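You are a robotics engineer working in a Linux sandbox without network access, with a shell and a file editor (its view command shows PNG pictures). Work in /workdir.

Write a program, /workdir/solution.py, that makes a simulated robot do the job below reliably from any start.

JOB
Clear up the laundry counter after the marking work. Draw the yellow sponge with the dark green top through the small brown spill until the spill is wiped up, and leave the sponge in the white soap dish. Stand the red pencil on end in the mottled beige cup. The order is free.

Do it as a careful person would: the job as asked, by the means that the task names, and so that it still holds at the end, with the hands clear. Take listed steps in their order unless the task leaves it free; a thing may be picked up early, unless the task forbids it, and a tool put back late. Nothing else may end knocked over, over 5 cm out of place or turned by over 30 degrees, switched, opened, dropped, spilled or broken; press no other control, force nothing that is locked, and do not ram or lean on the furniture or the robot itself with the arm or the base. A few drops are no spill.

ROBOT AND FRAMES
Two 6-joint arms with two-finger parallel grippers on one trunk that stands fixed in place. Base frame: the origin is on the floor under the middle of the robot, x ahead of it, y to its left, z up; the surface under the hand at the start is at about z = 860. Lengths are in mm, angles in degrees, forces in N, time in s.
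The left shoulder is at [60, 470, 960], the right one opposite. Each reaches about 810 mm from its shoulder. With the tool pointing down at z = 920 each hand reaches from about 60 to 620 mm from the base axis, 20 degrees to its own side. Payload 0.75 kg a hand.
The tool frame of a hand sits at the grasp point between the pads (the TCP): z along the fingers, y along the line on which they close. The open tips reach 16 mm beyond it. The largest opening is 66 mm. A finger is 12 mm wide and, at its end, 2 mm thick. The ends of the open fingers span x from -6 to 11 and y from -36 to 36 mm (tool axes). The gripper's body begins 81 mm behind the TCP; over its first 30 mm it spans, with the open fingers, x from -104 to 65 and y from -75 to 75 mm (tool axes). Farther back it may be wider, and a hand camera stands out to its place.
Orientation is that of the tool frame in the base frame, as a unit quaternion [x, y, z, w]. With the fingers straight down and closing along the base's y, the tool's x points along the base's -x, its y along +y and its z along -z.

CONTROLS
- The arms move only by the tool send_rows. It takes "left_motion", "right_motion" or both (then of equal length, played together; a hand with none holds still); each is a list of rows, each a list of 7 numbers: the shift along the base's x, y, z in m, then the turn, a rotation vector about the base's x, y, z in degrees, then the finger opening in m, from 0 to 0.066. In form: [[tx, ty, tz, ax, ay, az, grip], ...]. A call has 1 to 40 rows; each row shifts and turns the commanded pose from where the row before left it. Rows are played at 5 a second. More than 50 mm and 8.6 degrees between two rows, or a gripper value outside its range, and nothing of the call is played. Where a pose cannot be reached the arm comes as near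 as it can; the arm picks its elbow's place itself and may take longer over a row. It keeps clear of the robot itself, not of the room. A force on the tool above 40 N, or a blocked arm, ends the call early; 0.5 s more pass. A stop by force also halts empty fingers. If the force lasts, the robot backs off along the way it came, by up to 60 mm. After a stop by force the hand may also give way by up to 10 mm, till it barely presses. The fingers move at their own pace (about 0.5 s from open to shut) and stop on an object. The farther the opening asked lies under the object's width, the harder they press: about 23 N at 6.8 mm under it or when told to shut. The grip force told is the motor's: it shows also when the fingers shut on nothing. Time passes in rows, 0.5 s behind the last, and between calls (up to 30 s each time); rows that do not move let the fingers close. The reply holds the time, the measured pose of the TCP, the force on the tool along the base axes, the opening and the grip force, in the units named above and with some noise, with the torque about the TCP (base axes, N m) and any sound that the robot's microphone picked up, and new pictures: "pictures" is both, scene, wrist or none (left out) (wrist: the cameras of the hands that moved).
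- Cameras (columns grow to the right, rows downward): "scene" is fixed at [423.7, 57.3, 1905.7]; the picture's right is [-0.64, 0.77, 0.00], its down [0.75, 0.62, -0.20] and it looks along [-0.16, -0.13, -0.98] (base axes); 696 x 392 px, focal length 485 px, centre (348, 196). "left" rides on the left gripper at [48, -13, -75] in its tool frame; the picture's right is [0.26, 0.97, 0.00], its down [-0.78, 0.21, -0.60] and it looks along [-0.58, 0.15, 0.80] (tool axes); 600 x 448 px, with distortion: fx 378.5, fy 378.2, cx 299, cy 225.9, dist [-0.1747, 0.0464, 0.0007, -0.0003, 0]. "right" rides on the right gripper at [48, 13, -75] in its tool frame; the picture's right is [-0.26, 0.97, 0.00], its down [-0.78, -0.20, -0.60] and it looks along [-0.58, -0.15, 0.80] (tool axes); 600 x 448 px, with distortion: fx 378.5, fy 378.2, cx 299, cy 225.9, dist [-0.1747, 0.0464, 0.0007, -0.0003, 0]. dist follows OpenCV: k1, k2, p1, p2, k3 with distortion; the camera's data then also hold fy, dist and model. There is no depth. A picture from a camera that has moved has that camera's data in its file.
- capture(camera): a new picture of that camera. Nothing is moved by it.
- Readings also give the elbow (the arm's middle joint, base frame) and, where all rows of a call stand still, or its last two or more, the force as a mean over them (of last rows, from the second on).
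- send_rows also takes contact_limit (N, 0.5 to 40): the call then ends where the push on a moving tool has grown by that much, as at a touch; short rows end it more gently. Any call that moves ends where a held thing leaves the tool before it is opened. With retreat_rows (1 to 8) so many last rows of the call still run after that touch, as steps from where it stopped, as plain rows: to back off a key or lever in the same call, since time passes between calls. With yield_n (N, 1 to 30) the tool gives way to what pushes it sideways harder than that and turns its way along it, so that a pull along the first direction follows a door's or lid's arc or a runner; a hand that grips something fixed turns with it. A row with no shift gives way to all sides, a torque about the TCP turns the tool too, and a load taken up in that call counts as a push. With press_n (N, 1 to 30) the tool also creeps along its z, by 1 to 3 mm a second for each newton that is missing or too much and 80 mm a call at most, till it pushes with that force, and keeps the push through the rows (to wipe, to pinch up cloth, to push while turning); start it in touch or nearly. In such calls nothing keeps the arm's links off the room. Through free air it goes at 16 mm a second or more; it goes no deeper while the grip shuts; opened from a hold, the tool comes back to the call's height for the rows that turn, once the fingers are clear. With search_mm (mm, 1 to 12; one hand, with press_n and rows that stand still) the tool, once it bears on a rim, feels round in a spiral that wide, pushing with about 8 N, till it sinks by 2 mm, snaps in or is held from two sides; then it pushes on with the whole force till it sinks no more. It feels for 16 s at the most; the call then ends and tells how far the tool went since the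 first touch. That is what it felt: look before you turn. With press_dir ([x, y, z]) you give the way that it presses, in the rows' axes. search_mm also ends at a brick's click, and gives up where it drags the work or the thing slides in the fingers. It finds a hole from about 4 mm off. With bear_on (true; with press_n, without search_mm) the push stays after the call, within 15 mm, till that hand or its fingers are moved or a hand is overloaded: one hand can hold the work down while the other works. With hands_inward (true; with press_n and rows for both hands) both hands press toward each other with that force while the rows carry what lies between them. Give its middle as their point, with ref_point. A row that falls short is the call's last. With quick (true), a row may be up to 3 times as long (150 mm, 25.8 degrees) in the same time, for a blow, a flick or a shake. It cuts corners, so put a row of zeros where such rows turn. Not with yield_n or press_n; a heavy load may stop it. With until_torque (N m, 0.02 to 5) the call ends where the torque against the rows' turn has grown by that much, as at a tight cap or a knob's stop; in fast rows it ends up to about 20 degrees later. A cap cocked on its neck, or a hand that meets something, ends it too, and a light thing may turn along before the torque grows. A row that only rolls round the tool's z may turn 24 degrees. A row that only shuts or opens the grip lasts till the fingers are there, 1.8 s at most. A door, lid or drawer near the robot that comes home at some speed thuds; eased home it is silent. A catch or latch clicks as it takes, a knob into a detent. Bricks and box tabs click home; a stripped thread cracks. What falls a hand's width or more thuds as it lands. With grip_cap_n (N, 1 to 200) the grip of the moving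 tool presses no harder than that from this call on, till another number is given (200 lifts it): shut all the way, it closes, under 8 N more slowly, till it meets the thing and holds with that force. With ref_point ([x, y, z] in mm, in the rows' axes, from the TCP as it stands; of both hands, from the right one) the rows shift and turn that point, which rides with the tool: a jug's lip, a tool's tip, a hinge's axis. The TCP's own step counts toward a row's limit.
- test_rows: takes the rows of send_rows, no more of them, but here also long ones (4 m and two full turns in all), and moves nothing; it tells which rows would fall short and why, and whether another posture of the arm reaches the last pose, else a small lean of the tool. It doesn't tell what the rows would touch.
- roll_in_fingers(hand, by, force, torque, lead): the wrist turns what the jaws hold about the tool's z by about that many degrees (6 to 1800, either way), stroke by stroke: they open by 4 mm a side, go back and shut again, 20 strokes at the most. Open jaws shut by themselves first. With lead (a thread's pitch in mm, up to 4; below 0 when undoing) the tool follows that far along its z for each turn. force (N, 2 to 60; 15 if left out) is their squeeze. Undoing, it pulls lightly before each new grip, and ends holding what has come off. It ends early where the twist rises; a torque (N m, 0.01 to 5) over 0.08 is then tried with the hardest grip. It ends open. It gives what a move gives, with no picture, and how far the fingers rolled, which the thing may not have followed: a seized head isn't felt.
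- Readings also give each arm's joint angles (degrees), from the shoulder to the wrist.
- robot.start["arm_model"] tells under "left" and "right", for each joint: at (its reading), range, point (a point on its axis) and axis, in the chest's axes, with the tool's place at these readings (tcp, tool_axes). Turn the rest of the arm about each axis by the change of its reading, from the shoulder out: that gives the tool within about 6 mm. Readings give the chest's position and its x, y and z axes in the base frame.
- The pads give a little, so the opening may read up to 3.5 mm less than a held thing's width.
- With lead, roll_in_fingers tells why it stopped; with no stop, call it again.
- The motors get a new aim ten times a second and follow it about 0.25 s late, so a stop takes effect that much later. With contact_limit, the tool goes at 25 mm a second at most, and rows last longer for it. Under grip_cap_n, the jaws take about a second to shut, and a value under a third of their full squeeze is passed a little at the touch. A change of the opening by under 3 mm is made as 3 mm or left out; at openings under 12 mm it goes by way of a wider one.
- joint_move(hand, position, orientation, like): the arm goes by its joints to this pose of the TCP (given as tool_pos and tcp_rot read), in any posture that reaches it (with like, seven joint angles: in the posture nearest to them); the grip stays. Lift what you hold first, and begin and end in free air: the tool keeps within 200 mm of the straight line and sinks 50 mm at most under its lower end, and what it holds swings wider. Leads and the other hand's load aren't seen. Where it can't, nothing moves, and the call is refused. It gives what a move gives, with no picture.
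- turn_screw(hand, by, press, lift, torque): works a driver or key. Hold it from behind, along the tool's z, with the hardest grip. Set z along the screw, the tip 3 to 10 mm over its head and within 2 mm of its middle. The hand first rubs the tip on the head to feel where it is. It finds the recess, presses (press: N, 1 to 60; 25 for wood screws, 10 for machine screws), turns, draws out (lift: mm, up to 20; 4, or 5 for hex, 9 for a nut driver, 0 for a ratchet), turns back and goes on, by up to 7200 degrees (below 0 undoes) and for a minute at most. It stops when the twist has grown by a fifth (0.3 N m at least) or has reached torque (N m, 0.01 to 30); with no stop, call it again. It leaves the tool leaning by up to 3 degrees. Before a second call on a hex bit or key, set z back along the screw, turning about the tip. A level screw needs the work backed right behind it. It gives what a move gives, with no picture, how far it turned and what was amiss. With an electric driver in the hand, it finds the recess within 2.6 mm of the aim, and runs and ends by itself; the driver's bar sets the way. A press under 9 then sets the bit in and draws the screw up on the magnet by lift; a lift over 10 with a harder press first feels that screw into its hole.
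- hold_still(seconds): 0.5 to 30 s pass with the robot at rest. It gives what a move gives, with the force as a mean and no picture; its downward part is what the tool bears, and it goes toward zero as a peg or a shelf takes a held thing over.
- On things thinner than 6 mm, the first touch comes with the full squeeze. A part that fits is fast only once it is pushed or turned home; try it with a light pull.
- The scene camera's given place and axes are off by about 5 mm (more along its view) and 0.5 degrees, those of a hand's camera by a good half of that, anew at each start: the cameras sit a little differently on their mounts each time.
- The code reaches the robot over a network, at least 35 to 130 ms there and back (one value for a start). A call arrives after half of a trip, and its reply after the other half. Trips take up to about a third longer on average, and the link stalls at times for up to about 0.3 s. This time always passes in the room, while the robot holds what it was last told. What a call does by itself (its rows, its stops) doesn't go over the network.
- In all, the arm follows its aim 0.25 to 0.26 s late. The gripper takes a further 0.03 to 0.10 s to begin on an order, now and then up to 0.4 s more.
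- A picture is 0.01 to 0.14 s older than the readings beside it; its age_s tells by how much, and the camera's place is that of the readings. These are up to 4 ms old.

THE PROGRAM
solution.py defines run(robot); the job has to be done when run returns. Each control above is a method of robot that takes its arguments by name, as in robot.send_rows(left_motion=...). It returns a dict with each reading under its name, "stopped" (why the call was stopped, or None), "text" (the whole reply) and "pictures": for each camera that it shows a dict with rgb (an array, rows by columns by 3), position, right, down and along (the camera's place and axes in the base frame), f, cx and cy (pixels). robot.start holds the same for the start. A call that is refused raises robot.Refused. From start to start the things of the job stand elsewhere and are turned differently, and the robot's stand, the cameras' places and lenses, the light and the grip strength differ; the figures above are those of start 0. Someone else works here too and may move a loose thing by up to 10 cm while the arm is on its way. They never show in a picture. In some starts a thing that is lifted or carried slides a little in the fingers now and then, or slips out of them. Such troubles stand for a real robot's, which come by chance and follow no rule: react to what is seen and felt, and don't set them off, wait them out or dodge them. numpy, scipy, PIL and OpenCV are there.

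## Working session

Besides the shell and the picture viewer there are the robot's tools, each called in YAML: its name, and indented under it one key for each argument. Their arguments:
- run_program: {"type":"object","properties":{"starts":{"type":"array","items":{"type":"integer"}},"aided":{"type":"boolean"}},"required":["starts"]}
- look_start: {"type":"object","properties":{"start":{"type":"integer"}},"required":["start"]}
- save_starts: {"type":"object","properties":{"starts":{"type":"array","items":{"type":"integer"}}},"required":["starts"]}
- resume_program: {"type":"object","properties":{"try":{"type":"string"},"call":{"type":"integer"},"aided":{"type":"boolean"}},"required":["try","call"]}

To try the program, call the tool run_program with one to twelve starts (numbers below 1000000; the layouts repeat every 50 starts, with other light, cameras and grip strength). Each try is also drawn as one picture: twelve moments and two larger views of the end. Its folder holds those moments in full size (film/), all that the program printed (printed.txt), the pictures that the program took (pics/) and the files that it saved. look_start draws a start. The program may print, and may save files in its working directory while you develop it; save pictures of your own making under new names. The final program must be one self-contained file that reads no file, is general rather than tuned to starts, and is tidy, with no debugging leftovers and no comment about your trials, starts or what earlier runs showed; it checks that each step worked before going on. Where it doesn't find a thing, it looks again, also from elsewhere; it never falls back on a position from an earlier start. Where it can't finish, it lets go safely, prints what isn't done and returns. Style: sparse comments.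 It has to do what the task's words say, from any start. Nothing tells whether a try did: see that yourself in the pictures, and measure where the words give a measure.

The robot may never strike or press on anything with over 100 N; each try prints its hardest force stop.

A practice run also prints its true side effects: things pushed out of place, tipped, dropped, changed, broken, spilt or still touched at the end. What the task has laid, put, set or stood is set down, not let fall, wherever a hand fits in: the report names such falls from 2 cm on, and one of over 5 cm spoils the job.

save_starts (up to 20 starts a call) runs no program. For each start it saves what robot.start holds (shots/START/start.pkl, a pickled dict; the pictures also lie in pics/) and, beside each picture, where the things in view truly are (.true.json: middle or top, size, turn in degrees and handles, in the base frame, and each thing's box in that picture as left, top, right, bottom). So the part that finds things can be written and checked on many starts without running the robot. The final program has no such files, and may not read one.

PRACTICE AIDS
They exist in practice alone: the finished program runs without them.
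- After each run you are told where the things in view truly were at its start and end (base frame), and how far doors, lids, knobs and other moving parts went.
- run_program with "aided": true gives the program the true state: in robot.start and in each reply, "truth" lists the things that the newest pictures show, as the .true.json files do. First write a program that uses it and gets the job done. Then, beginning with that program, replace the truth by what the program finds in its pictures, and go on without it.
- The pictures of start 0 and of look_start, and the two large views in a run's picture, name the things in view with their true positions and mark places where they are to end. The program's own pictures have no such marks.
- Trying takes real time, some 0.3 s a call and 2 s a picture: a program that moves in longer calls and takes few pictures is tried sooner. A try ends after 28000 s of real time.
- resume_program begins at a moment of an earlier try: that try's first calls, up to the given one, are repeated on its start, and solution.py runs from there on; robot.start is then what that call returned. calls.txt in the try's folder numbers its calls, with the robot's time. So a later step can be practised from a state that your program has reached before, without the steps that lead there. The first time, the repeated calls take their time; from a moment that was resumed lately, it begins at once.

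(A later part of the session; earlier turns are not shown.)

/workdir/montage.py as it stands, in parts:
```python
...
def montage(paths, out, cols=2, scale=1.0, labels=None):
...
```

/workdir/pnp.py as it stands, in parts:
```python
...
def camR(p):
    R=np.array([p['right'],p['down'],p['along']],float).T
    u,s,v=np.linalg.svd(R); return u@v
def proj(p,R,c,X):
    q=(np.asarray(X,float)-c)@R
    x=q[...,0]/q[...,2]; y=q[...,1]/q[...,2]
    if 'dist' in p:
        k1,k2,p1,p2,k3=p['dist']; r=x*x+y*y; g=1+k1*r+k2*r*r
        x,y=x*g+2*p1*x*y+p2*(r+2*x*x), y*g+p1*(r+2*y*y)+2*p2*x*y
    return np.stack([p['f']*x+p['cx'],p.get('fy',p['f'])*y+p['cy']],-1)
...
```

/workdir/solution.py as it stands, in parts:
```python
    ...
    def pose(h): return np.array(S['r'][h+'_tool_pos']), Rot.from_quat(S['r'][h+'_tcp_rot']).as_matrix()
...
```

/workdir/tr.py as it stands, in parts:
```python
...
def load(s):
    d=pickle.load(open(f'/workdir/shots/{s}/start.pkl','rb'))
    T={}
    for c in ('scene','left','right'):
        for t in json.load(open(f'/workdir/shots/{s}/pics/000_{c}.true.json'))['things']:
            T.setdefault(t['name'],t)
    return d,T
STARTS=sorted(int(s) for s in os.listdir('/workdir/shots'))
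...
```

View /workdir/tmp/m.png

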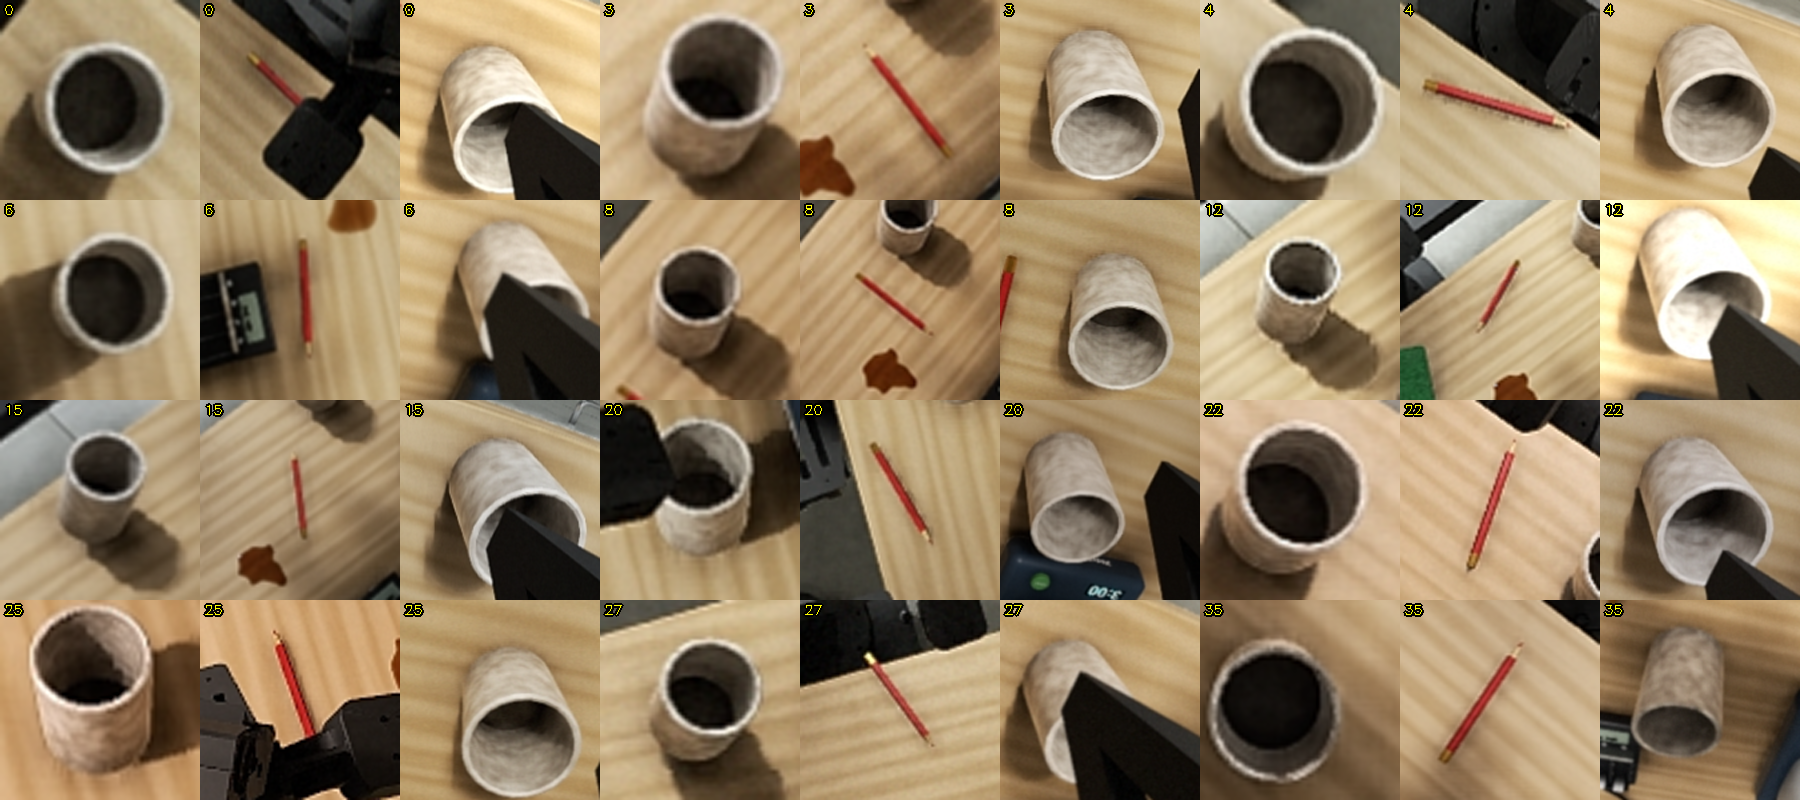

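```bash
cd /workdir; cat > f1.py <<'E'
from tr import *; from pnp import *; from montage import montage
np.set_printoptions(precision=1,suppress=True,linewidth=200)
ims=[];L=[]
for s in [0,2,5,9]:
    d,T=load(s)
    for cam in('left','right'):
        p=d['pictures'][cam]; R=Rot.from_quat(d[cam+'_tcp_rot']).as_matrix(); t=np.array(d[cam+'_tool_pos'])
        print(s,cam,(p['position']-t)@R,(R.T@camR(p)).T.ravel()*100)
        for sg in(-1,1):
            pts=np.array([[6,33*sg,16],[-6,33*sg,16],[6,35*sg,16],[0,33*sg,0]])
            uv=proj(p,camR(p),p['position'],pts@R.T+t)
            c=uv[0].round()+[0,15]
            im=cv2.resize(cv2.getRectSubPix(p['rgb'],(101,101),tuple(map(float,c)))[...,::-1],None,fx=4,fy=4,interpolation=cv2.INTER_CUBIC)
            im=(255*(im/255.)**.6).astype(np.uint8)
            for u in uv: cv2.circle(im,tuple(((u-c+50.5)*4).astype(int)),3,(0,0,255),-1)
            ims.append(im); L.append(f'{s} {cam} {sg}')
montage(ims,'tmp/m.png',4,.8,L)
E
python3 f1.py
```

```text
0 left [ 49.1 -13.1 -73.7] [ 25.5  96.7  -0.2 -77.6  20.4 -59.6 -57.6  15.3  80.3]
0 right [ 47.8  12.5 -75.3] [-25.7  96.6   0.  -77.5 -20.6 -59.8 -57.8 -15.4  80.2]
2 left [ 49.  -13.  -73.8] [ 25.6  96.7   0.  -77.5  20.6 -59.7 -57.7  15.3  80.2]
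2 right [ 47.8  12.4 -75. ] [-25.6  96.7   0.1 -77.6 -20.5 -59.6 -57.6 -15.3  80.3]
5 left [ 48.2 -12.4 -73.9] [ 25.6  96.7   0.  -77.5  20.5 -59.8 -57.8  15.3  80.1]
5 right [ 48.7  12.8 -75.2] [-25.5  96.7   0.2 -77.5 -20.3 -59.9 -57.9 -15.4  80.1]
9 left [ 49.1 -13.3 -74. ] [ 25.5  96.7  -0.2 -77.5  20.4 -59.8 -57.8  15.4  80.1]
9 right [ 47.8  12.3 -75.2] [-25.6  96.7  -0.3 -77.4 -20.7 -59.8 -57.9 -15.1  80.1]
```

View /workdir/tmp/m.png

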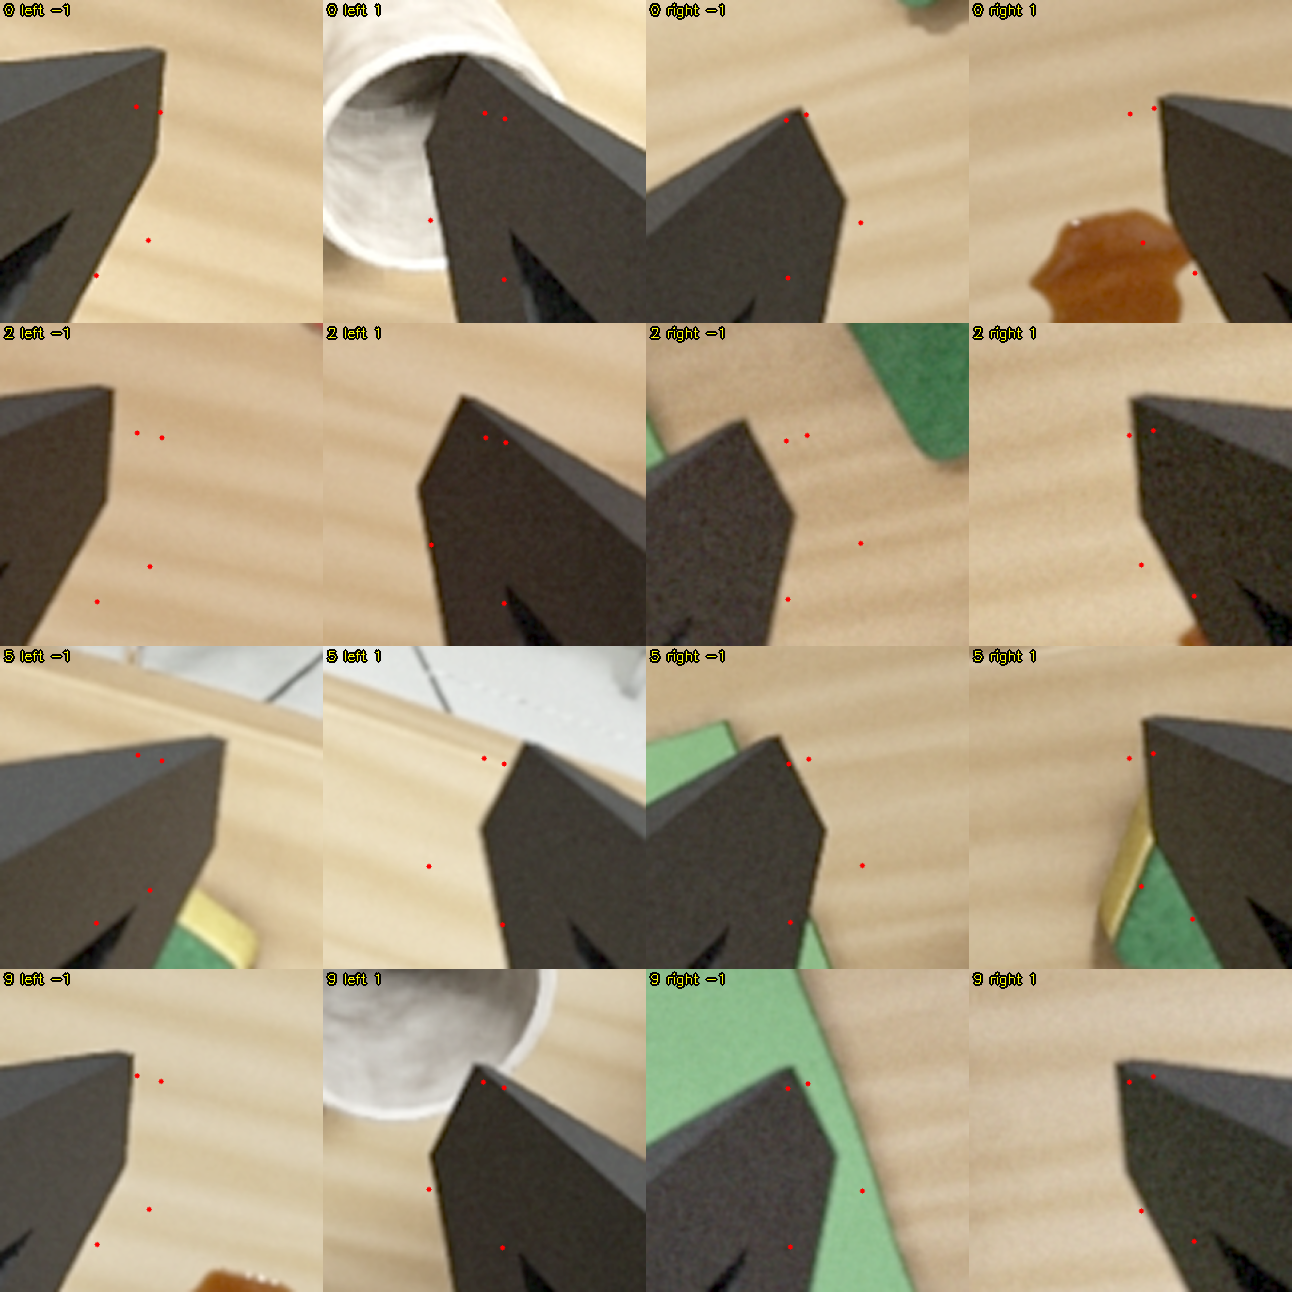

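```bash
cd /workdir; cat > f2.py <<'E'
from tr import *; from pnp import *
np.set_printoptions(precision=1,suppress=True,linewidth=200)
def ray(p,uv):
    K=np.array([[p['f'],0,p['cx']],[0,p['fy'],p['cy']],[0,0,1]])
    x=cv2.undistortPointsIter(np.array(uv,float).reshape(-1,1,2),K,p['dist'],None,None,(3,40,1e-9)).reshape(-1,2)
    return np.c_[x,np.ones(len(x))]
out={}
for s in STARTS:
    d,T=load(s)
    for cam in('left','right'):
        p=d['pictures'][cam]; R=Rot.from_quat(d[cam+'_tcp_rot']).as_matrix()
        Rc=R.T@camR(p); c=np.array([48,-13 if cam=='left' else 13,-75.])
        g=cv2.resize(cv2.GaussianBlur(p['rgb'].max(2),(0,0),.7),None,fx=4,fy=4,interpolation=cv2.INTER_CUBIC)
        m=(g<95).astype(np.uint8)
        for sg in(-1,1):
            u0=proj(p,Rc,c,[3,33*sg,12]); mm=np.zeros_like(m); cv2.circle(mm,tuple((u0*4).astype(int)),4*95,1,-1); mm&=m
            mm=cv2.morphologyEx(mm,cv2.MORPH_OPEN,np.ones((5,5)))
            cs=max(cv2.findContours(mm,cv2.RETR_EXTERNAL,cv2.CHAIN_APPROX_NONE)[0],key=len)
            P=(cv2.approxPolyDP(cs,7,True)[:,0]+.5)/4-.5
            P=P[np.linalg.norm(P-u0,axis=1)<96]
            near=np.linalg.norm(P-u0,axis=1)<60
            if near.sum()!=2: continue
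            i=np.where(near)[0]
            if (i[1]-i[0])!=1: i=i[::-1]
            Q=P[[(i[0]-1)%len(P),i[0],i[1],(i[1]+1)%len(P)]]
            if Q[1,1]>Q[2,1]: Q=Q[::-1]
            r=ray(p,Q)@Rc.T; X=c+r*((33*sg-c[1])/r[:,1:2])
            out.setdefault((cam,sg),[]).append((Q,r))
for (cam,sg),v in out.items():
    Q=np.array([a for a,b in v]); r=np.array([b for a,b in v]); c=np.array([48,-13 if cam=='left' else 13,-75.])
    print(cam,sg,len(v),Q.mean(0).ravel(),Q.std(0).ravel())
    r=r.mean(0); print('  on y=33',(c+r*((33*sg-c[1])/r[:,1:2])).ravel(),' on z=16',(c+r*((16-c[2])/r[:,2:3]))[1:3].ravel())
    out[cam,sg]=r
# triangulate with mirrored views
for k in (1,2):
    A=[];b=[]
    for (cam,sg),r in out.items():
        c=np.array([48,-13 if cam=='left' else 13,-75.])*[1,sg,1]; u=r[k]*[1,sg,1]; u/=np.linalg.norm(u); M=np.eye(3)-np.outer(u,u); A.append(M); b.append(M@c)
    print(k,np.linalg.lstsq(np.vstack(A),np.hstack(b),rcond=None)[0])
for a,b_ in((0,1),(3,2)):
    N=[]
    for (cam,sg),r in out.items():
        n=np.cross(r[a]*[1,sg,1],r[b_]*[1,sg,1]); N.append(n/np.linalg.norm(n))
    print('dir',np.linalg.svd(np.array(N))[2][-1]*100)
E
python3 f2.py
```

```text
left -1 12 [ 84.6 128.5 180.7 117.2 178.5 151.7 140.5 225.1] [8.6 7.3 6.4 5.6 6.3 5.4 9.2 6.9]
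  on y=33 [ 26.9 -33.  -35.6   8.9 -33.   14.2  -1.6 -33.   15.7  -3.9 -33.  -14.2]  on z=16 [  8.1 -33.4  16.   -1.8 -33.1  16. ]
right -1 9 [ 95.8 219.6 179.2 173.2 193.1 202.8 177.6 288.1] [11.3  8.2  5.9  6.   5.7  6.7  6.9  7.5]
  on y=33 [ 20.3 -33.  -21.3   7.5 -33.   18.7  -2.7 -33.   18.2  -8.9 -33.  -11. ]  on z=16 [  8.6 -31.7  16.   -1.5 -31.9  16. ]
left 1 17 [506.2 222.8 421.6 175.4 407.5 204.1 420.8 280.6] [ 7.4  9.7  6.1  8.   5.8  7.2  7.1 11.5]
  on y=33 [ 20.7  33.  -22.8   8.1  33.   16.3  -1.8  33.   16.1  -7.7  33.   -9.6]  on z=16 [ 8.2 32.9 16.  -1.7 32.9 16. ]
right 1 15 [513.3 120.8 422.7 111.9 424.7 147.4 464.8 221.9] [1.7 9.1 9.2 6.5 8.8 6.1 9.8 6.6]
  on y=33 [ 27.9  33.  -35.6  12.7  33.    7.9   2.9  33.    9.1   0.4  33.  -18.8]  on z=16 [ 9.2 35.  16.  -0.8 34.6 16. ]
1 [ 5.6 35.7 22.8]
2 [-4.2 35.  21. ]
dir [-23.  -30.1  92.5]
dir [ 37.2 -10.9  92.2]
```

```bash
mkdir -p /workdir/src; cd /workdir/src; cat > a_geom.py <<'E'
"""Wipe the spill with the sponge, leave it in the soap dish, and stand the pencil in the cup."""
import cv2
import numpy as np
from scipy import ndimage
from scipy.optimize import least_squares
from scipy.spatial.transform import Rotation

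TABLE = 860.0
UP = np.array([0.0, 0.0, 1.0])
DOWN = np.diag([-1.0, 1.0, -1.0])
OPEN = 66.0
TIP = 16.0


def turn(vector):
    return Rotation.from_rotvec(np.asarray(vector, float), degrees=True).as_matrix()


def turn_of(matrix):
    return Rotation.from_matrix(matrix).as_rotvec(degrees=True)


def wrap(angle, period=360.0):
    return (angle + period / 2) % period - period / 2


def heading(vector):
    return float(np.degrees(np.arctan2(vector[1], vector[0])))


def toward(yaw):
    return np.array([np.cos(np.radians(yaw)), np.sin(np.radians(yaw)), 0.0])


def at(xy, z):
    return np.array([xy[0], xy[1], z], float)


def attitude(yaw, pitch=0.0):
    """Fingers down, the camera facing yaw; pitch swings the fingers toward yaw."""
    return turn([0, 0, yaw]) @ turn([0, -pitch, 0]) @ DOWN


def yaw_pitch(rot):
    yaw = heading(rot[:, 1]) - 90
    return yaw, float(np.degrees(np.arctan2(rot[:, 2] @ toward(yaw), -rot[2, 2])))


class Kinematics:
    def __init__(self, model, chest):
        self.used = [i for i, (low, high) in enumerate(model["range"]) if high > low]
        self.zero, self.limits, points, axes = (
            np.array(model[key], float)[self.used] for key in ("at", "range", "point", "axis"))
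        self.points = points + chest
        self.axes = axes / np.linalg.norm(axes, axis=1, keepdims=True)
        self.tcp = np.array(model["tcp"]) + chest
        self.rot = Rotation.from_matrix(np.array(model["tool_axes"]).T).as_matrix()

    def forward(self, joints):
        rot, shift, points, axes = np.eye(3), np.zeros(3), [], []
        steps = turn(self.axes * (joints - self.zero)[:, None])
        for point, axis, step in zip(self.points, self.axes, steps):
            points.append(rot @ point + shift)
            axes.append(rot @ axis)
            shift = shift + rot @ (point - step @ point)
            rot = rot @ step
        tcp, axes = rot @ self.tcp + shift, np.array(axes)
        jacobian = np.vstack([np.radians(np.cross(axes, tcp - np.array(points)).T), axes.T])
        return tcp, rot @ self.rot, jacobian

    def inverse(self, pos, rot, joints):
        """The joint angles for a pose, found from a nearby posture, or None."""
        joints = np.array(joints, float)
        for _ in range(25):
            tcp, now, jacobian = self.forward(joints)
            miss = np.r_[pos - tcp, turn_of(rot @ now.T)]
            if np.abs(miss).max() < 0.05:
                return joints
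            step = np.linalg.solve(jacobian.T @ jacobian + 1e-3 * np.eye(6), jacobian.T @ miss)
            joints += step * min(1.0, 20 / np.abs(step).max())
        return None

    def margin(self, joints):
        if joints is None:
            return -1.0
        return float(min((joints - self.limits[:, 0]).min(), (self.limits[:, 1] - joints).min()))
E
cat > b_view.py <<'E'


def tones(rgb):
    """Log red/green, log green/blue and log brightness, relative to the counter's wood."""
    log = np.log(rgb.astype(np.float32) + 6)
    tone = np.dstack([log[..., 0] - log[..., 1], log[..., 1] - log[..., 2], log[..., 1]])
    red, yellow, light = np.moveaxis(tone, 2, 0)
    wood = (red > 0.06) & (red < 0.36) & (yellow > 0.19) & (yellow < 0.55) & (light > 4.4)
    usual = np.median(tone[wood], axis=0) if wood.mean() > 0.02 else [0.15, 0.31, 5.0]
    return tone - np.float32(usual)


def ramp(value, zero, one):
    return np.clip((value - zero) / (one - zero), 0, 1)


def sample(image, uv, border=0.0):
    uv = np.float32(uv)
    return cv2.remap(image, uv[..., 0], uv[..., 1], cv2.INTER_LINEAR, borderValue=(border,) * 3)


class View:
    """A picture with its camera's pose."""

    def __init__(self, picture, rot=None, pos=None):
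        self.rgb = picture["rgb"]
        self.tone = tones(self.rgb)
        self.focal = np.array([picture["f"], picture.get("fy", picture["f"])])
        self.centre = np.array([picture["cx"], picture["cy"]])
        self.dist = np.array(picture.get("dist", np.zeros(5)), float)
        axes = np.array([picture["right"], picture["down"], picture["along"]], float).T
        self.rot = Rotation.from_matrix(axes).as_matrix() if rot is None else rot
        self.pos = np.array(picture["position"], float) if pos is None else pos
        self.free = np.ones(self.rgb.shape[:2], np.float32)

    def project(self, points, rot=None, pos=None):
        rot, pos = (self.rot, self.pos) if rot is None else (rot, pos)
        local = (np.asarray(points, float) - pos) @ rot
        depth = np.maximum(local[..., 2], 1e-3 + 0.2 * np.abs(local[..., :2]).max(-1))
        x, y = local[..., 0] / depth, local[..., 1] / depth
        k1, k2, p1, p2, k3 = self.dist
        r = x * x + y * y
        gain = 1 + r * (k1 + r * (k2 + r * k3))
        return self.centre + self.focal * np.stack(
            [x * gain + 2 * p1 * x * y + p2 * (r + 2 * x * x),
             y * gain + p1 * (r + 2 * y * y) + 2 * p2 * x * y], -1)

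    def rays(self, uv):
        flat = ((np.asarray(uv, float) - self.centre) / self.focal).reshape(-1, 1, 2)
        flat = cv2.undistortPointsIter(flat, np.eye(3), self.dist, None, None, (3, 30, 1e-8))[:, 0]
        return np.c_[flat, np.ones(len(flat))] @ self.rot.T

    def hit(self, uv, z):
        rays = self.rays(uv)
        return self.pos + rays * (z - self.pos[2]) / np.minimum(rays[:, 2:], -1e-3)


def edge_offsets(score, free, uv, normals, reach):
    """Along each normal, where score falls most steeply, and by how much."""
    steps = np.arange(-reach - 2, reach + 3)
    line = uv[:, None] + steps[None, :, None] * normals[:, None]
    profile, seen = sample(score, line), sample(free, line) > 0.99
    fall = (profile[:, :-4] + profile[:, 1:-3] - profile[:, 3:-1] - profile[:, 4:]) / 2
    fall *= seen[:, :-4] & seen[:, 4:]
    best = np.clip(np.argmax(fall * (1 - 0.3 * np.abs(steps[2:-2]) / reach), 1), 1, 2 * reach - 1)
    before, peak, after = (fall[np.arange(len(uv)), best + k] for k in (-1, 0, 1))
    nudge = np.clip(0.5 * (after - before) / np.maximum(2 * peak - before - after, 1e-6), -1, 1)
    return best - reach + nudge, peak * (before > 0) * (after > 0)


def fit_outline(outline, spread, score, free, reaches, least=0.12):
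    """Fit the parameters of outline(x) -> (points, points just outside) to the edges of score.

    Returns them with the share of visible points that lie on an edge, and the count of those."""
    x, spread = np.zeros(len(spread)), np.array(spread, float)
    for reach in reaches:
        uv, outside = outline(x)
        normals = (outside - uv) / np.linalg.norm(outside - uv, axis=1, keepdims=True)
        offset, strength = edge_offsets(score, free, uv, normals, reach)
        good = strength > least
        if good.sum() < 8:
            return x, 0.0, 0
        edges = uv + normals * offset[:, None]

        def misses(x):
            return ((outline(x)[0] - edges) * normals).sum(1)[good]

        def residuals(x):
            miss = misses(x)
            return np.r_[0.5 * miss / (1 + (miss / (0.3 * reach)) ** 2) ** 0.35, x / spread]

        x = least_squares(residuals, x, x_scale=spread, max_nfev=12).x
    count = int((np.abs(misses(x)) < 2.0).sum())
    visible = sample(free, uv[None])[0] > 0.99
    return x, count / max(1, visible.sum()), count
E
cat > /workdir/f3.py <<'E'
import sys
exec(open('/workdir/src/a_geom.py').read()+open('/workdir/src/b_view.py').read())
from tr import *
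np.set_printoptions(precision=2,suppress=True,linewidth=200)
def mount(side):
    s=1 if side=='right' else -1
    return Rotation.from_matrix(np.array([[-.256*s,.9667,0],[-.7755,-.205*s,-.597],[-.577,-.153*s,.802]]).T).as_matrix(), np.array([48,13.*s,-75])
def model(m):
    B=np.array([m[0],33,16]); C=np.array([m[1],33,16]); B2=B+[0,m[2],0]; A=B2+28*np.array([m[3],m[4],-1]); D=C+28*np.array([m[5],m[6],-1])
    return [(A,B2,14),(B,C,10),(C,D,14)]
def outline(v,R,c,m,x):
    U=[];O=[]
    for sg in(1,-1):
        for a,b,n in model(m):
            t=np.linspace(.1,.9,n)[:,None]; P=(a+(b-a)*t)*[1,sg,1]
            uv=v.project(P,R@turn(x[3:6]),c+x[:3]); d=uv[-1]-uv[0]; nrm=np.array([-d[1],d[0]])*sg
            U.append(uv);O.append(uv+nrm)
    return np.vstack(U),np.vstack(O)
m=np.array([8.4,-1.6,2,.25,.33,-.4,.12])
V=[]
for s in STARTS:
    d,T=load(s)
    for cam in('left','right'):
        v=View(d['pictures'][cam]); V.append((s,cam,v,ramp(v.rgb.max(2).astype(np.float32),170,30)))
for it in range(3):
  D=[]
  for s,cam,v,score in V:
    R,c=mount(cam); best=None
    sm=cv2.GaussianBlur(score,(0,0),2)
    for dx in np.arange(-9,10,1.5):
      for dy in np.arange(-9,10,1.5):
        x0=np.r_[R@[dx,dy,0],0,0,0]; uv,o=outline(v,R,c,m,x0); n=(o-uv)/np.linalg.norm(o-uv,axis=1)[:,None]
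        q=(sample(sm,(uv-4*n)[None])-sample(sm,(uv+4*n)[None])).mean()
        if best is None or q>best[0]: best=(q,x0)
    x,share,cnt=fit_outline(lambda x:outline(v,R,c,m,x+best[1]),[4,4,4,.3,.3,.3],score,v.free,(10,5,3))
    x+=best[1]; uv,o=outline(v,R,c,m,x); n=(o-uv)/np.linalg.norm(o-uv,axis=1)[:,None]
    off,st=edge_offsets(score,v.free,uv,n,4); D.append((v,R,c,x,uv+n*off[:,None],n,st>.2,share))
  X=np.array([d[3] for d in D]); print(m,'share',np.sort([d[7] for d in D])[[0,1,2,5,40]]); print(X[::2].mean(0),X[::2].std(0)); print(X[1::2].mean(0),X[1::2].std(0))
  def res(z):
    r=[]
    for k,(v,R,c,x,e,n,g,_) in enumerate(D):
        x=np.r_[z[7+3*k:10+3*k],x[3:]]
        r.append(((outline(v,R,c,z[:7],x)[0]-e)*n).sum(1)[g]); r.append(x[:3]/3)
    return np.concatenate(r)
  if it<2:
    from scipy.sparse import lil_matrix
    rows=[d[6].sum()+3 for d in D]; S=lil_matrix((sum(rows),7+3*len(D))); i=0
    for k,n_ in enumerate(rows): S[i:i+n_,:7]=1; S[i:i+n_,7+3*k:10+3*k]=1; i+=n_
    z=least_squares(res,np.r_[m,X[:,:3].ravel()],loss='soft_l1',jac_sparsity=S,max_nfev=30,x_scale='jac'); m=z.x[:7]; print('rms',np.sqrt(np.mean(z.fun**2)))
E
cd /workdir; time python3 f3.py
```

```text
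[ 8.4  -1.6   2.    0.25  0.33 -0.4   0.12] share [0.55 0.7  0.7  0.89 0.99]
[ 0.61  0.26  0.34 -0.06  0.03 -0.04] [2.42 1.83 2.83 0.03 0.03 0.12]
[ 0.12 -0.49  0.58 -0.08 -0.03  0.01] [2.   1.94 2.78 0.03 0.02 0.09]
rms 0.3917721001205839
[ 8.09 -1.59  2.29  0.21  0.41 -0.36  0.1 ] share [0.51 0.7  0.82 0.91 1.  ]
[ 0.25  0.35  0.17 -0.01 -0.   -0.03] [2.48 1.79 3.02 0.03 0.02 0.14]
[-0.18 -0.61  0.32 -0.03  0.    0.  ] [2.04 1.91 2.82 0.03 0.02 0.13]
rms 0.3139095459026736
[ 8.1  -1.56  2.42  0.21  0.41 -0.36  0.1 ] share [0.53 0.68 0.71 0.91 1.  ]
[ 0.28  0.37  0.06  0.01 -0.   -0.02] [2.45 1.8  2.91 0.03 0.02 0.15]
[-0.18 -0.61  0.28 -0.01  0.   -0.  ] [2.04 1.91 2.82 0.03 0.02 0.13]
real	0m33.589s
user	0m33.060s
sys	0m0.592s
```

```bash
cd /workdir/src; cat > c_find.py <<'E'


CELL = 2.0
CORNER = np.array([200.0, -500.0])
GRID = CORNER + CELL * np.dstack(np.mgrid[:290, :510])

SPONGE = (45.0, 30.0, 7.0)  # half length, half width, corner radius
SPONGE_TOP = TABLE + 32
DISH = (55.0, 40.0, 18.0)
DISH_TOP = TABLE + 16
PENCIL_HALF, PAINT_HALF, PENCIL_RADIUS = 65.0, 51.0, 4.5
CUP_RADIUS, CUP_TOP, CUP_FLOOR = 35.5, TABLE + 90, TABLE + 7


class Thing:
    def __init__(self, xy, yaw=0.0, score=1.0):
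        self.xy, self.yaw, self.score = np.array(xy[:2], float), float(yaw), float(score)

    def local(self, xy):
        return (np.asarray(xy)[..., :2] - self.xy) @ turn([0, 0, self.yaw])[:2, :2]


def box_distance(local, shape):
    """Signed distance from a rounded rectangle."""
    over = np.abs(local) - np.array(shape[:2]) + shape[2]
    return np.linalg.norm(np.maximum(over, 0), axis=-1) + np.minimum(over.max(-1), 0) - shape[2]


def green(tone):
    return ramp(tone[..., 0], -0.3, -0.8) * ramp(tone[..., 1], -0.25, 0.0)


def grey(tone):
    return ramp(tone[..., 1], -0.05, -0.19) * ramp(np.abs(tone[..., 0] + 0.12), 0.26, 0.16)


def white(tone):
    return grey(tone) * ramp(tone[..., 2], -1.2, -0.6)


def red(tone):
    return ramp(tone[..., 0] - 0.55 * np.maximum(tone[..., 1], 0), 0.2, 0.55)


def brown(tone):
    return ramp(tone[..., 1], 0.25, 0.6) * ramp(tone[..., 0], 0.12, 0.3) * (1 - red(tone))


def wooden(tone):
    """Bare counter, in light or in shadow."""
    shade = np.clip(-tone[..., 2], 0, 1.2)
    return (ramp(np.abs(tone[..., 0] - 0.06 * shade), 0.2, 0.12)
            * ramp(np.abs(tone[..., 1] - 0.07 * shade - 0.03), 0.24, 0.15)
            * ramp(tone[..., 2], -2.2, -1.7))


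def from_above(view, score, z):
    """score and the seen area, resampled onto the counter's grid at height z."""
    uv = view.project(np.dstack([GRID, np.full(GRID.shape[:2], z)]))
    seen = np.float32(sample(view.free, uv) > 0.99)
    return sample(np.float32(score), uv) * seen, seen


def best_box(view, score, z, shape, inner, outer, allowed, step=6):
    """The best place for a rounded rectangle with score in the band inner and none in outer."""
    score, seen = from_above(view, score, z)
    reach = int((np.hypot(*shape[:2]) + outer[1]) / CELL) + 1
    offsets = CELL * np.dstack(np.mgrid[-reach:reach + 1, -reach:reach + 1])
    best = Thing((0, 0), 0, -1)
    for yaw in range(0, 180, step):
        distance = box_distance(Thing((0, 0), yaw).local(offsets), shape)
        means = []
        for (low, high), least in ((inner, 0.8), (outer, 0.3)):
            kernel = np.float32((distance > low) & (distance <= high))
            total, share = (cv2.filter2D(image, -1, kernel / kernel.sum(), borderType=cv2.BORDER_CONSTANT)
                            for image in (score, seen))
            means.append(total / np.maximum(share, least))
        fit = (means[0] - 1.3 * means[1]) * allowed
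        cell = np.unravel_index(np.argmax(fit), fit.shape)
        if fit[cell] > best.score:
            best = Thing(GRID[cell], yaw, fit[cell])
    return best


def region(near=None, radius=160.0):
    inside = (GRID[..., 0] > 240) & (GRID[..., 0] < 730) & (np.abs(GRID[..., 1]) < 470)
    return inside if near is None else inside & (np.linalg.norm(GRID - near, axis=2) < radius)


def find_sponge(view, allowed):
    allowed = allowed & (GRID[..., 1] < 330)
    found = best_box(view, green(view.tone), SPONGE_TOP, SPONGE, (-99, -2), (4, 12), allowed)
    return found if found.score > 0.55 else None


def find_dish(view, allowed):
    found = best_box(view, white(view.tone), DISH_TOP - 4, DISH, (-99, -2), (4, 12), allowed)
    return found if found.score > 0.55 else None


def find_pencil(view, allowed):
    score = red(view.tone)
    shape = (PAINT_HALF, 3.0, 0.0)
    found = best_box(view, score, TABLE + PENCIL_RADIUS, shape, (-99, 0), (6, 12), allowed, 4)
    if found.score < 0.35:
        return None
    weight = from_above(view, score, TABLE + PENCIL_RADIUS)[0]
    weight *= box_distance(found.local(GRID), (PAINT_HALF + 15, 10.0, 0.0)) < 0
    points, weight = GRID[weight > 0.3], weight[weight > 0.3]
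    middle = np.average(points, 0, weight)
    axis = np.linalg.eigh(np.cov(points.T, aweights=weight))[1][:, 1]
    ends = np.percentile((points - middle) @ axis, [1, 99])
    return Thing(middle + axis * ends.mean(), heading(axis), found.score)


def ring(radius, count=48):
    angles = np.linspace(0, 2 * np.pi, count, endpoint=False)
    return radius * np.c_[np.cos(angles), np.sin(angles)]


def cup_outline(view, xy, rot=None, pos=None):
    """Points on the cup's silhouette, and points just outside them."""
    eye = view.pos if pos is None else pos
    normals = ring(1.0)
    facing = normals @ (eye[:2] - xy) > CUP_RADIUS
    z = np.where(facing, TABLE + 2, CUP_TOP)
    radius = np.where(facing, CUP_RADIUS - 1.5, CUP_RADIUS)[:, None]
    return [view.project(np.c_[xy + normals * (radius + out), z], rot, pos) for out in (0, 1)]


def find_cup(view, allowed):
    """A pale ring at the rim's height, round a darker inside, on a grey body that stands on wood."""
    light, seen = from_above(view, view.tone[..., 2], CUP_TOP)
    pale = from_above(view, white(view.tone), CUP_TOP)[0]
    votes = np.zeros_like(light)
    for normal in ring(1.0, 32):
        def shifted(image, radius):
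            shift = np.float32([[1, 0, -normal[1] * radius / CELL], [0, 1, -normal[0] * radius / CELL]])
            return cv2.warpAffine(image, shift, image.shape[::-1])
        rim = np.maximum(shifted(light, CUP_RADIUS - 1), shifted(light, CUP_RADIUS - 3))
        rise = ramp(rim - shifted(light, CUP_RADIUS - 8), 0.0, 0.2) * shifted(seen, CUP_RADIUS - 8)
        votes += rise * shifted(pale, CUP_RADIUS - 2) / 32
    votes *= allowed
    peaks = np.argwhere((votes == ndimage.maximum_filter(votes, 9)) & (votes > 0.2))
    best, body, wood = None, np.float32(1 - wooden(view.tone)), np.float32(wooden(view.tone))
    for cell in sorted(map(tuple, peaks), key=lambda c: -votes[c])[:12]:
        near = tuple(slice(max(c - 2, 0), c + 3) for c in cell)
        weight = np.maximum(votes[near] - 0.7 * votes[cell], 0).ravel()
        xy = np.average(GRID[near].reshape(-1, 2), 0, weight)
        edge, outside = cup_outline(view, xy)
        filled = sample(body, (edge - 5 * (outside - edge))[None]).mean()
        alone = sample(wood, (edge + 7 * (outside - edge))[None]).mean()
        score = votes[cell] * (0.4 + 0.6 * filled) * (0.4 + 0.6 * alone)
        if score > 0.3 and (best is None or score > best.score):
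            best = Thing(xy, 0, score)
    return best


def find_spill(view, allowed, least=250.0):
    """The grid points of the largest brown patch that lies on wood, or None."""
    wet = (from_above(view, brown(view.tone), TABLE)[0] > 0.5) & allowed
    wood = from_above(view, wooden(view.tone), TABLE)[0]
    labels, count = ndimage.label(ndimage.binary_opening(wet))
    best = None
    for label in range(1, count + 1):
        patch = labels == label
        area = patch.sum() * CELL ** 2
        if least < area < 12000 and (best is None or patch.sum() > len(best)):
            around = ndimage.binary_dilation(patch, iterations=5) & ~ndimage.binary_dilation(patch, iterations=2)
            if wood[around].mean() > 0.65:
                best = GRID[patch]
    return best
E
cat > /workdir/d1.py <<'E'
import sys,time
exec(''.join(open('/workdir/src/'+f).read() for f in('a_geom.py','b_view.py','c_find.py')))
from tr import *
np.set_printoptions(precision=0,suppress=True,linewidth=200)
for s in STARTS:
    d,T=load(s); v=View(d['pictures']['scene']); o=f'{s:2d}'; t0=time.time()
    for f,n in((find_sponge,'sponge'),(find_dish,'soap dish'),(find_pencil,'eye pencil'),(find_cup,'brush cup')):
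        r=f(v,region())
        o+=' | '+(f"{r.score:.2f} {r.xy[0]-T[n]['centre'][0]:4.0f}{r.xy[1]-T[n]['centre'][1]:4.0f}"+(f" y{wrap(r.yaw-T[n]['yaw'],90):3.0f}" if n in('soap dish','eye pencil') else '') if r else 'NONE')
    p=find_spill(v,region()); print(o,'|',None if p is None else (p.mean(0),len(p)*4,np.ptp(p,axis=0)),f'{time.time()-t0:.1f}s')
E
cd /workdir; python3 d1.py | sed 's/array//g'
```

```text
 0 | 0.91    8  -1 | 0.98    3  -2 y  2 | 0.53    1 -24 y  0 | 0.87    2  -0 | (([485., -81.]), 2152, ([64., 54.])) 2.2s
 1 | 1.00   -4  16 | 0.98   -5  16 y  3 | 0.99   -5  11 y -0 | 0.65   -6  13 | (([526.,  35.]), 2344, ([66., 56.])) 2.2s
 2 | 0.98    8  -9 | 0.97    7 -10 y  3 | 0.77    8  -6 y -1 | 0.40    7 -10 | (([487.,  61.]), 2060, ([56., 54.])) 2.2s
 3 | 0.99    3   6 | 0.99    3   7 y  3 | 0.93    6   4 y -0 | 0.71    3   4 | (([485.,  26.]), 2140, ([62., 54.])) 2.2s
 4 | 0.98    5   1 | 0.98    7   1 y  2 | 0.95    5  -1 y -0 | 0.55    4   2 | (([487.,  21.]), 2280, ([64., 56.])) 2.2s
 5 | 0.99    8   2 | 0.98    6  -1 y -1 | 0.94    8   0 y -0 | 0.53    6   1 | (([539.,  21.]), 2156, ([64., 54.])) 2.1s
 6 | 0.97   -6   2 | 0.98   -9  -1 y  0 | 0.95   -7  -4 y -0 | 0.89   -6  -1 | (([475.,  69.]), 1528, ([48., 40.])) 2.1s
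 7 | 0.99    9  -4 | 0.96    7  -4 y -2 | 0.96    8  -2 y -0 | 0.58    6  -4 | (([539.,  66.]), 2212, ([64., 54.])) 2.1s
 8 | 0.99   -1 -11 | 0.95    0 -11 y -3 | 0.91   -4  -9 y -0 | 0.59   -3  -9 | (([479.,  11.]), 2332, ([66., 56.])) 2.1s
 9 | 0.99  -12   3 | 0.99  -10   3 y  0 | 0.87  -14   5 y  0 | 0.55  -15   5 | (([469.,  74.]), 2176, ([64., 54.])) 2.1s
10 | 1.00    5  -3 | 0.99    4  -2 y -2 | 0.95    4  -3 y  0 | 0.64    2  -2 | (([485.,  18.]), 2232, ([64., 56.])) 2.1s
11 | 0.99   -1  -4 | 0.96   -3  -4 y  0 | 0.91   -0  -5 y  0 | 0.41   -1  -3 | (([530.,  16.]), 2332, ([64., 56.])) 2.1s
12 | 0.98   -4   1 | 0.97   -3   4 y  3 | 0.94   -7   5 y  1 | 0.62  -10   1 | (([475., -26.]), 2340, ([68., 56.])) 2.1s
13 | 0.99    0   2 | 0.99   -2   0 y  2 | 0.93    2   2 y -1 | 0.67    2   1 | (([483.,  21.]), 2208, ([64., 56.])) 2.1s
14 | 1.00   -1  -5 | 0.99   -2  -6 y -2 | 0.95    1  -3 y  0 | 0.81   -3  -4 | (([481.,  15.]), 2152, ([64., 54.])) 2.2s
15 | 0.91  -11   4 | 0.99  -10   6 y -1 | 0.90   -8   5 y -0 | 0.59  -10   6 | (([472.,  26.]), 2044, ([62., 54.])) 2.2s
16 | 0.99   -2   2 | 0.99   -3   0 y  1 | 0.96   -7   3 y  0 | 0.64   -2   1 | (([531.,  72.]), 2220, ([64., 54.])) 2.2s
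17 | 0.96  -15   1 | 0.98  -14   0 y -3 | 0.95  -16   1 y -0 | 0.55  -14   1 | (([467.,  22.]), 2380, ([64., 58.])) 2.2s
18 | 1.00    0   3 | 1.00   -3   2 y -1 | 0.92    2   3 y -0 | 0.64   -2   1 | (([481., -28.]), 2124, ([64., 56.])) 2.2s
19 | 0.98    1  -5 | 0.98   -1  -6 y  2 | 0.99   -1  -2 y -0 | 0.69   -2  -3 | (([481.,  16.]), 2436, ([68., 58.])) 2.2s
20 | 0.96    6   8 | 0.99    4   8 y  2 | 0.94    3   9 y -0 | 0.55    1   6 | (([485., -22.]), 2268, ([64., 58.])) 2.2s
21 | 0.99   -2  -4 | 0.99   -4  -3 y  0 | 0.88   -2  -1 y -1 | 0.69   -2  -5 | (([479.,  16.]), 2104, ([64., 52.])) 2.2s
22 | 0.99    5  -2 | 0.99    3  -5 y -3 | 0.96  335-465 y-14 | 0.55    4  -4 | (([485.,  65.]), 2288, ([64., 54.])) 2.3s
23 | 0.99    4  -1 | 0.99    5  -4 y  2 | 0.95   -2  -6 y -1 | 0.79    5  -1 | (([488.,  68.]), 2376, ([66., 56.])) 2.4s
24 | 0.98    0   4 | 0.98   -1   6 y  2 | 0.88   -2   3 y -0 | 0.66   -2   3 | (([530.,  25.]), 2140, ([62., 54.])) 2.4s
25 | 0.99    0   4 | 0.99    0   6 y -2 | 0.87   -1   9 y  1 | 0.74   -3   5 | (([480.,  76.]), 2452, ([66., 58.])) 2.4s
26 | 1.00    2 -11 | 0.99    1  -9 y  2 | 0.94    4  -8 y -0 | 0.65    0 -13 | (([483.,  59.]), 2316, ([64., 56.])) 2.4s
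27 | 0.99    1   1 | 0.99   -1  -2 y -1 | 0.88   -4  -1 y -1 | 0.62    1   0 | (([484.,  20.]), 2188, ([64., 56.])) 2.3s
28 | 0.99    4  -1 | 0.99    3  -3 y  1 | 0.97    5   1 y  0 | 0.79    4   0 | (([535., -31.]), 2388, ([64., 58.])) 2.2s
29 | 1.00    0  -2 | 0.99   -2   0 y  0 | 0.93   -0  -2 y -0 | 0.74   -4  -3 | (([480.,  19.]), 2124, ([64., 56.])) 2.2s
30 | 0.98   -7  -6 | 0.98   -9  -4 y  3 | 0.96  -12  -3 y  1 | 0.59  -13  -7 | (([471.,  65.]), 2352, ([64., 56.])) 2.3s
31 | 0.99   -1  11 | 0.97   -2  12 y  0 | 0.94   -2   9 y  1 | 0.59   -3  11 | (([479., -18.]), 2372, ([66., 56.])) 2.4s
32 | 0.99  -10 -11 | 0.99   -9 -10 y  1 | 0.96  -12 -11 y -0 | 0.79  -10  -6 | (([520.,  61.]), 2176, ([60., 56.])) 2.3s
33 | 0.99   -3  -1 | 0.97   -2   2 y  0 | 0.95   -7   7 y  0 | 0.47   -6   4 | (([476., -26.]), 2416, ([66., 58.])) 2.3s
34 | 0.98    1   4 | 0.99   -1   5 y -3 | 0.98   -1   6 y  1 | 0.64   -4   2 | (([480.,  75.]), 2368, ([66., 58.])) 2.3s
35 | 0.99   13 -12 | 0.99   11 -12 y  2 | 0.98   13 -11 y -0 | 0.74   11 -10 | (([543., -42.]), 2304, ([64., 56.])) 2.3s
36 | 0.99    4   3 | 0.99    2   3 y  1 | 0.93    2   5 y -0 | 0.98    3   2 | (([484.,  72.]), 2132, ([64., 52.])) 2.2s
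37 | 1.00   -4   1 | 0.99   -4   1 y  2 | 0.93   -7   4 y  0 | 0.70   -7   2 | (([526.,  71.]), 2380, ([66., 58.])) 2.3s
38 | 0.99    2   3 | 0.99    2   4 y  3 | 0.94   -0   5 y  1 | 0.64   -4   5 | (([480.,  25.]), 2180, ([62., 54.])) 2.3s
39 | 0.99   -1   5 | 0.99   -3   4 y -3 | 0.95    2   5 y -1 | 0.84    1   2 | (([529.,  23.]), 1944, ([64., 54.])) 2.4s
```

```bash
cd /workdir/src; cat > d_hand.py <<'E'


class Trouble(Exception):
    """A step did not go as planned."""


def finger_outline(view, rot, pos):
    """Points on the silhouette of the open fingertips in a hand's picture, and points just outside."""
    front, back, outer = np.array([[8.1, 33, TIP], [-1.6, 33, TIP], [8.1, 35.4, TIP]])
    edges = ((outer + [5.9, 11.5, -28], outer), (front, back), (back, back + [-10.1, 2.8, -28]))
    steps = np.linspace(0.1, 0.9, 12)[:, None]
    points, outside = [], []
    for side in (1, -1):
        for start, end in edges:
            uv = view.project((start + (end - start) * steps) * [1, side, 1], rot, pos)
            along = (uv[-1] - uv[0]) / np.linalg.norm(uv[-1] - uv[0])
            points.append(uv)
            outside.append(uv + side * np.array([-along[1], along[0]]))
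    return np.vstack(points), np.vstack(outside)


class Hand:
    def __init__(self, robot, side, readings):
        self.robot, self.side, self.readings = robot, side, readings
        self.kin = Kinematics(robot.start["arm_model"][side], np.array(robot.start["chest position"]))
        self.shoulder = self.kin.points[1]
        self.grip = OPEN
        camera = View(robot.start["pictures"][side])
        self.eye_rot, self.eye_pos = self.rot.T @ camera.rot, (camera.pos - self.pos) @ self.rot

    def read(self, name):
        return np.array(self.readings[f"{self.side}_{name}"], float)

    @property
    def pos(self):
        return self.read("tool_pos")

    @property
    def rot(self):
        return Rotation.from_quat(self.read("tcp_rot")).as_matrix()

    @property
    def joints(self):
        return self.read("joint angles")[self.kin.used]

    @property
    def width(self):
        return float(self.read("gripper_width"))

    def outward(self, pos):
        return heading(np.asarray(pos)[:2] - self.shoulder[:2])

    def posture(self, pos, rot):
        """The elbow-up joint angles for a pose, or None."""
        wrist = pos - 200 * rot[:, 2]
        if np.linalg.norm(wrist - self.shoulder) > 615:
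            return None
        swing = self.outward(wrist) * self.kin.axes[0, 2]
        roll = wrap(self.outward(wrist) - yaw_pitch(rot)[0]) * self.kin.axes[0, 2]
        return self.kin.inverse(pos, rot, [swing, 10, 80, 0, 60, roll])

    def slack(self, pos, rot):
        return self.kin.margin(self.posture(pos, rot))

    def line(self, pos, rot, step=30.0):
        """Poses on the straight way to a pose, turning the way that the wrist allows."""
        ends = []
        for p, r in ((self.pos, self.rot), (pos, rot)):
            yaw, pitch = yaw_pitch(r)
            yaw = self.outward(p) + wrap(yaw - self.outward(p))
            ends.append(np.r_[p, yaw, pitch, turn_of(attitude(yaw, pitch).T @ r)])
        start, change = ends[0], ends[1] - ends[0]
        angle = np.hypot(*change[3:5]) + np.linalg.norm(change[5:])
        count = int(max(1, np.ceil(np.linalg.norm(change[:3]) / step), np.ceil(angle / 7)))
        states = start + change * np.linspace(0, 1, count + 1)[1:, None]
        return [(s[:3], attitude(*s[3:5]) @ turn(s[5:])) for s in states]

    def play(self, poses, **options):
        """Move through poses; the reason for an early stop, or None."""
        rows, (pos, rot) = [], (self.pos, self.rot)
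        for next_pos, next_rot in poses:
            rows.append([*((next_pos - pos) / 1000), *turn_of(next_rot @ rot.T), self.grip / 1000])
            pos, rot = next_pos, next_rot
        for first in range(0, len(rows), 40):
            motion = {f"{self.side}_motion": [[float(v) for v in row] for row in rows[first:first + 40]]}
            reply = self.robot.send_rows(**motion, **options)
            self.readings.update(reply)
            if reply["stopped"]:
                return reply["stopped"]
        return None

    def go(self, pos, rot=None, step=30.0, **options):
        return self.play(self.line(np.asarray(pos, float), self.rot if rot is None else rot, step), **options)

    def settle(self, pos, rot, tolerance=1.0, tries=6):
        """Work off what the joints' friction and sag leave of a move."""
        for _ in range(tries):
            if np.linalg.norm(pos - self.pos) < tolerance and np.linalg.norm(turn_of(rot @ self.rot.T)) < 1.5:
                break
            self.go(pos, rot)

    def set_grip(self, opening, rows=2, **options):
        self.grip = float(opening)
        return self.play([(self.pos, self.rot)] * rows, **options)

    def look(self):
        reply = self.robot.capture(camera=self.side)
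        self.readings.update(reply)
        view = View(reply["pictures"][self.side], self.rot @ self.eye_rot, self.pos + self.rot @ self.eye_pos)
        view.tool_pos, view.tool_rot = self.pos, self.rot
        return view

    def calibrate(self, views):
        """Find where the camera sits from the open fingertips, the only dark thing common to all views."""
        view = views[0]
        dark = ramp(np.max([v.rgb.max(2) for v in views], 0).astype(np.float32), 170, 30)
        soft = cv2.GaussianBlur(dark, (0, 0), 2)

        def contrast(pos):
            uv, outside = finger_outline(view, self.eye_rot, pos)
            normals = 4 * (outside - uv)
            return (sample(soft, (uv - normals)[None]) - sample(soft, (uv + normals)[None])).mean()

        shifts = np.arange(-9, 9.1, 1.5)
        rough = max((self.eye_pos + self.eye_rot @ [a, b, 0] for a in shifts for b in shifts), key=contrast)
        x, share, _ = fit_outline(
            lambda x: finger_outline(view, self.eye_rot @ turn(x[3:]), rough + x[:3]),
            [4, 4, 4, 0.3, 0.3, 0.3], dark, np.ones_like(dark), (10, 5, 3))
        if share > 0.6:
            self.eye_pos, self.eye_rot = rough + x[:3], self.eye_rot @ turn(x[3:])
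        return share > 0.6
E
cd /workdir; cat > build.sh <<'E'
#!/bin/bash
cd /workdir; cat src/[a-w]_*.py "$@" > solution.py; python3 -m py_compile solution.py && wc -l solution.py
E
chmod +x build.sh; mkdir -p exp; cat > exp/e2.py <<'E'


def run(robot):
    import pickle
    rd=dict(robot.start); L=Hand(robot,'left',rd); R=Hand(robot,'right',rd)
    out=[]
    vs={h.side:[View(robot.start['pictures'][h.side])] for h in(L,R)}
    print(R.go([300,-230,1100],attitude(30,0))); print(L.go([380,170,1090],attitude(0,0)))
    for h in(L,R):
        vs[h.side].append(h.look()); print(h.calibrate(vs[h.side]),h.eye_pos)
    print(R.go([360,-170,1190],attitude(60,30))); print(R.go([380,-170,1200],attitude(90,50))); print(R.pos,R.joints,R.posture(R.pos,R.rot))
    for yaw,g in((0,66),(0,20),(-90,66),(-90,20),(90,66),(-180,66)):
        L.grip=g; print(L.go([380,170,1090],attitude(yaw,0))); L.set_grip(g); print(L.pos,L.joints,L.posture(L.pos,L.rot))
        v=R.look(); out.append((v.rgb,v.rot,v.pos,L.pos,L.rot))
    r=robot.capture(camera='scene'); print(list(r))
    pickle.dump((robot.start,out),open('log.pkl','wb'))
E
./build.sh exp/e2.py
```

```text
500 solution.py
```

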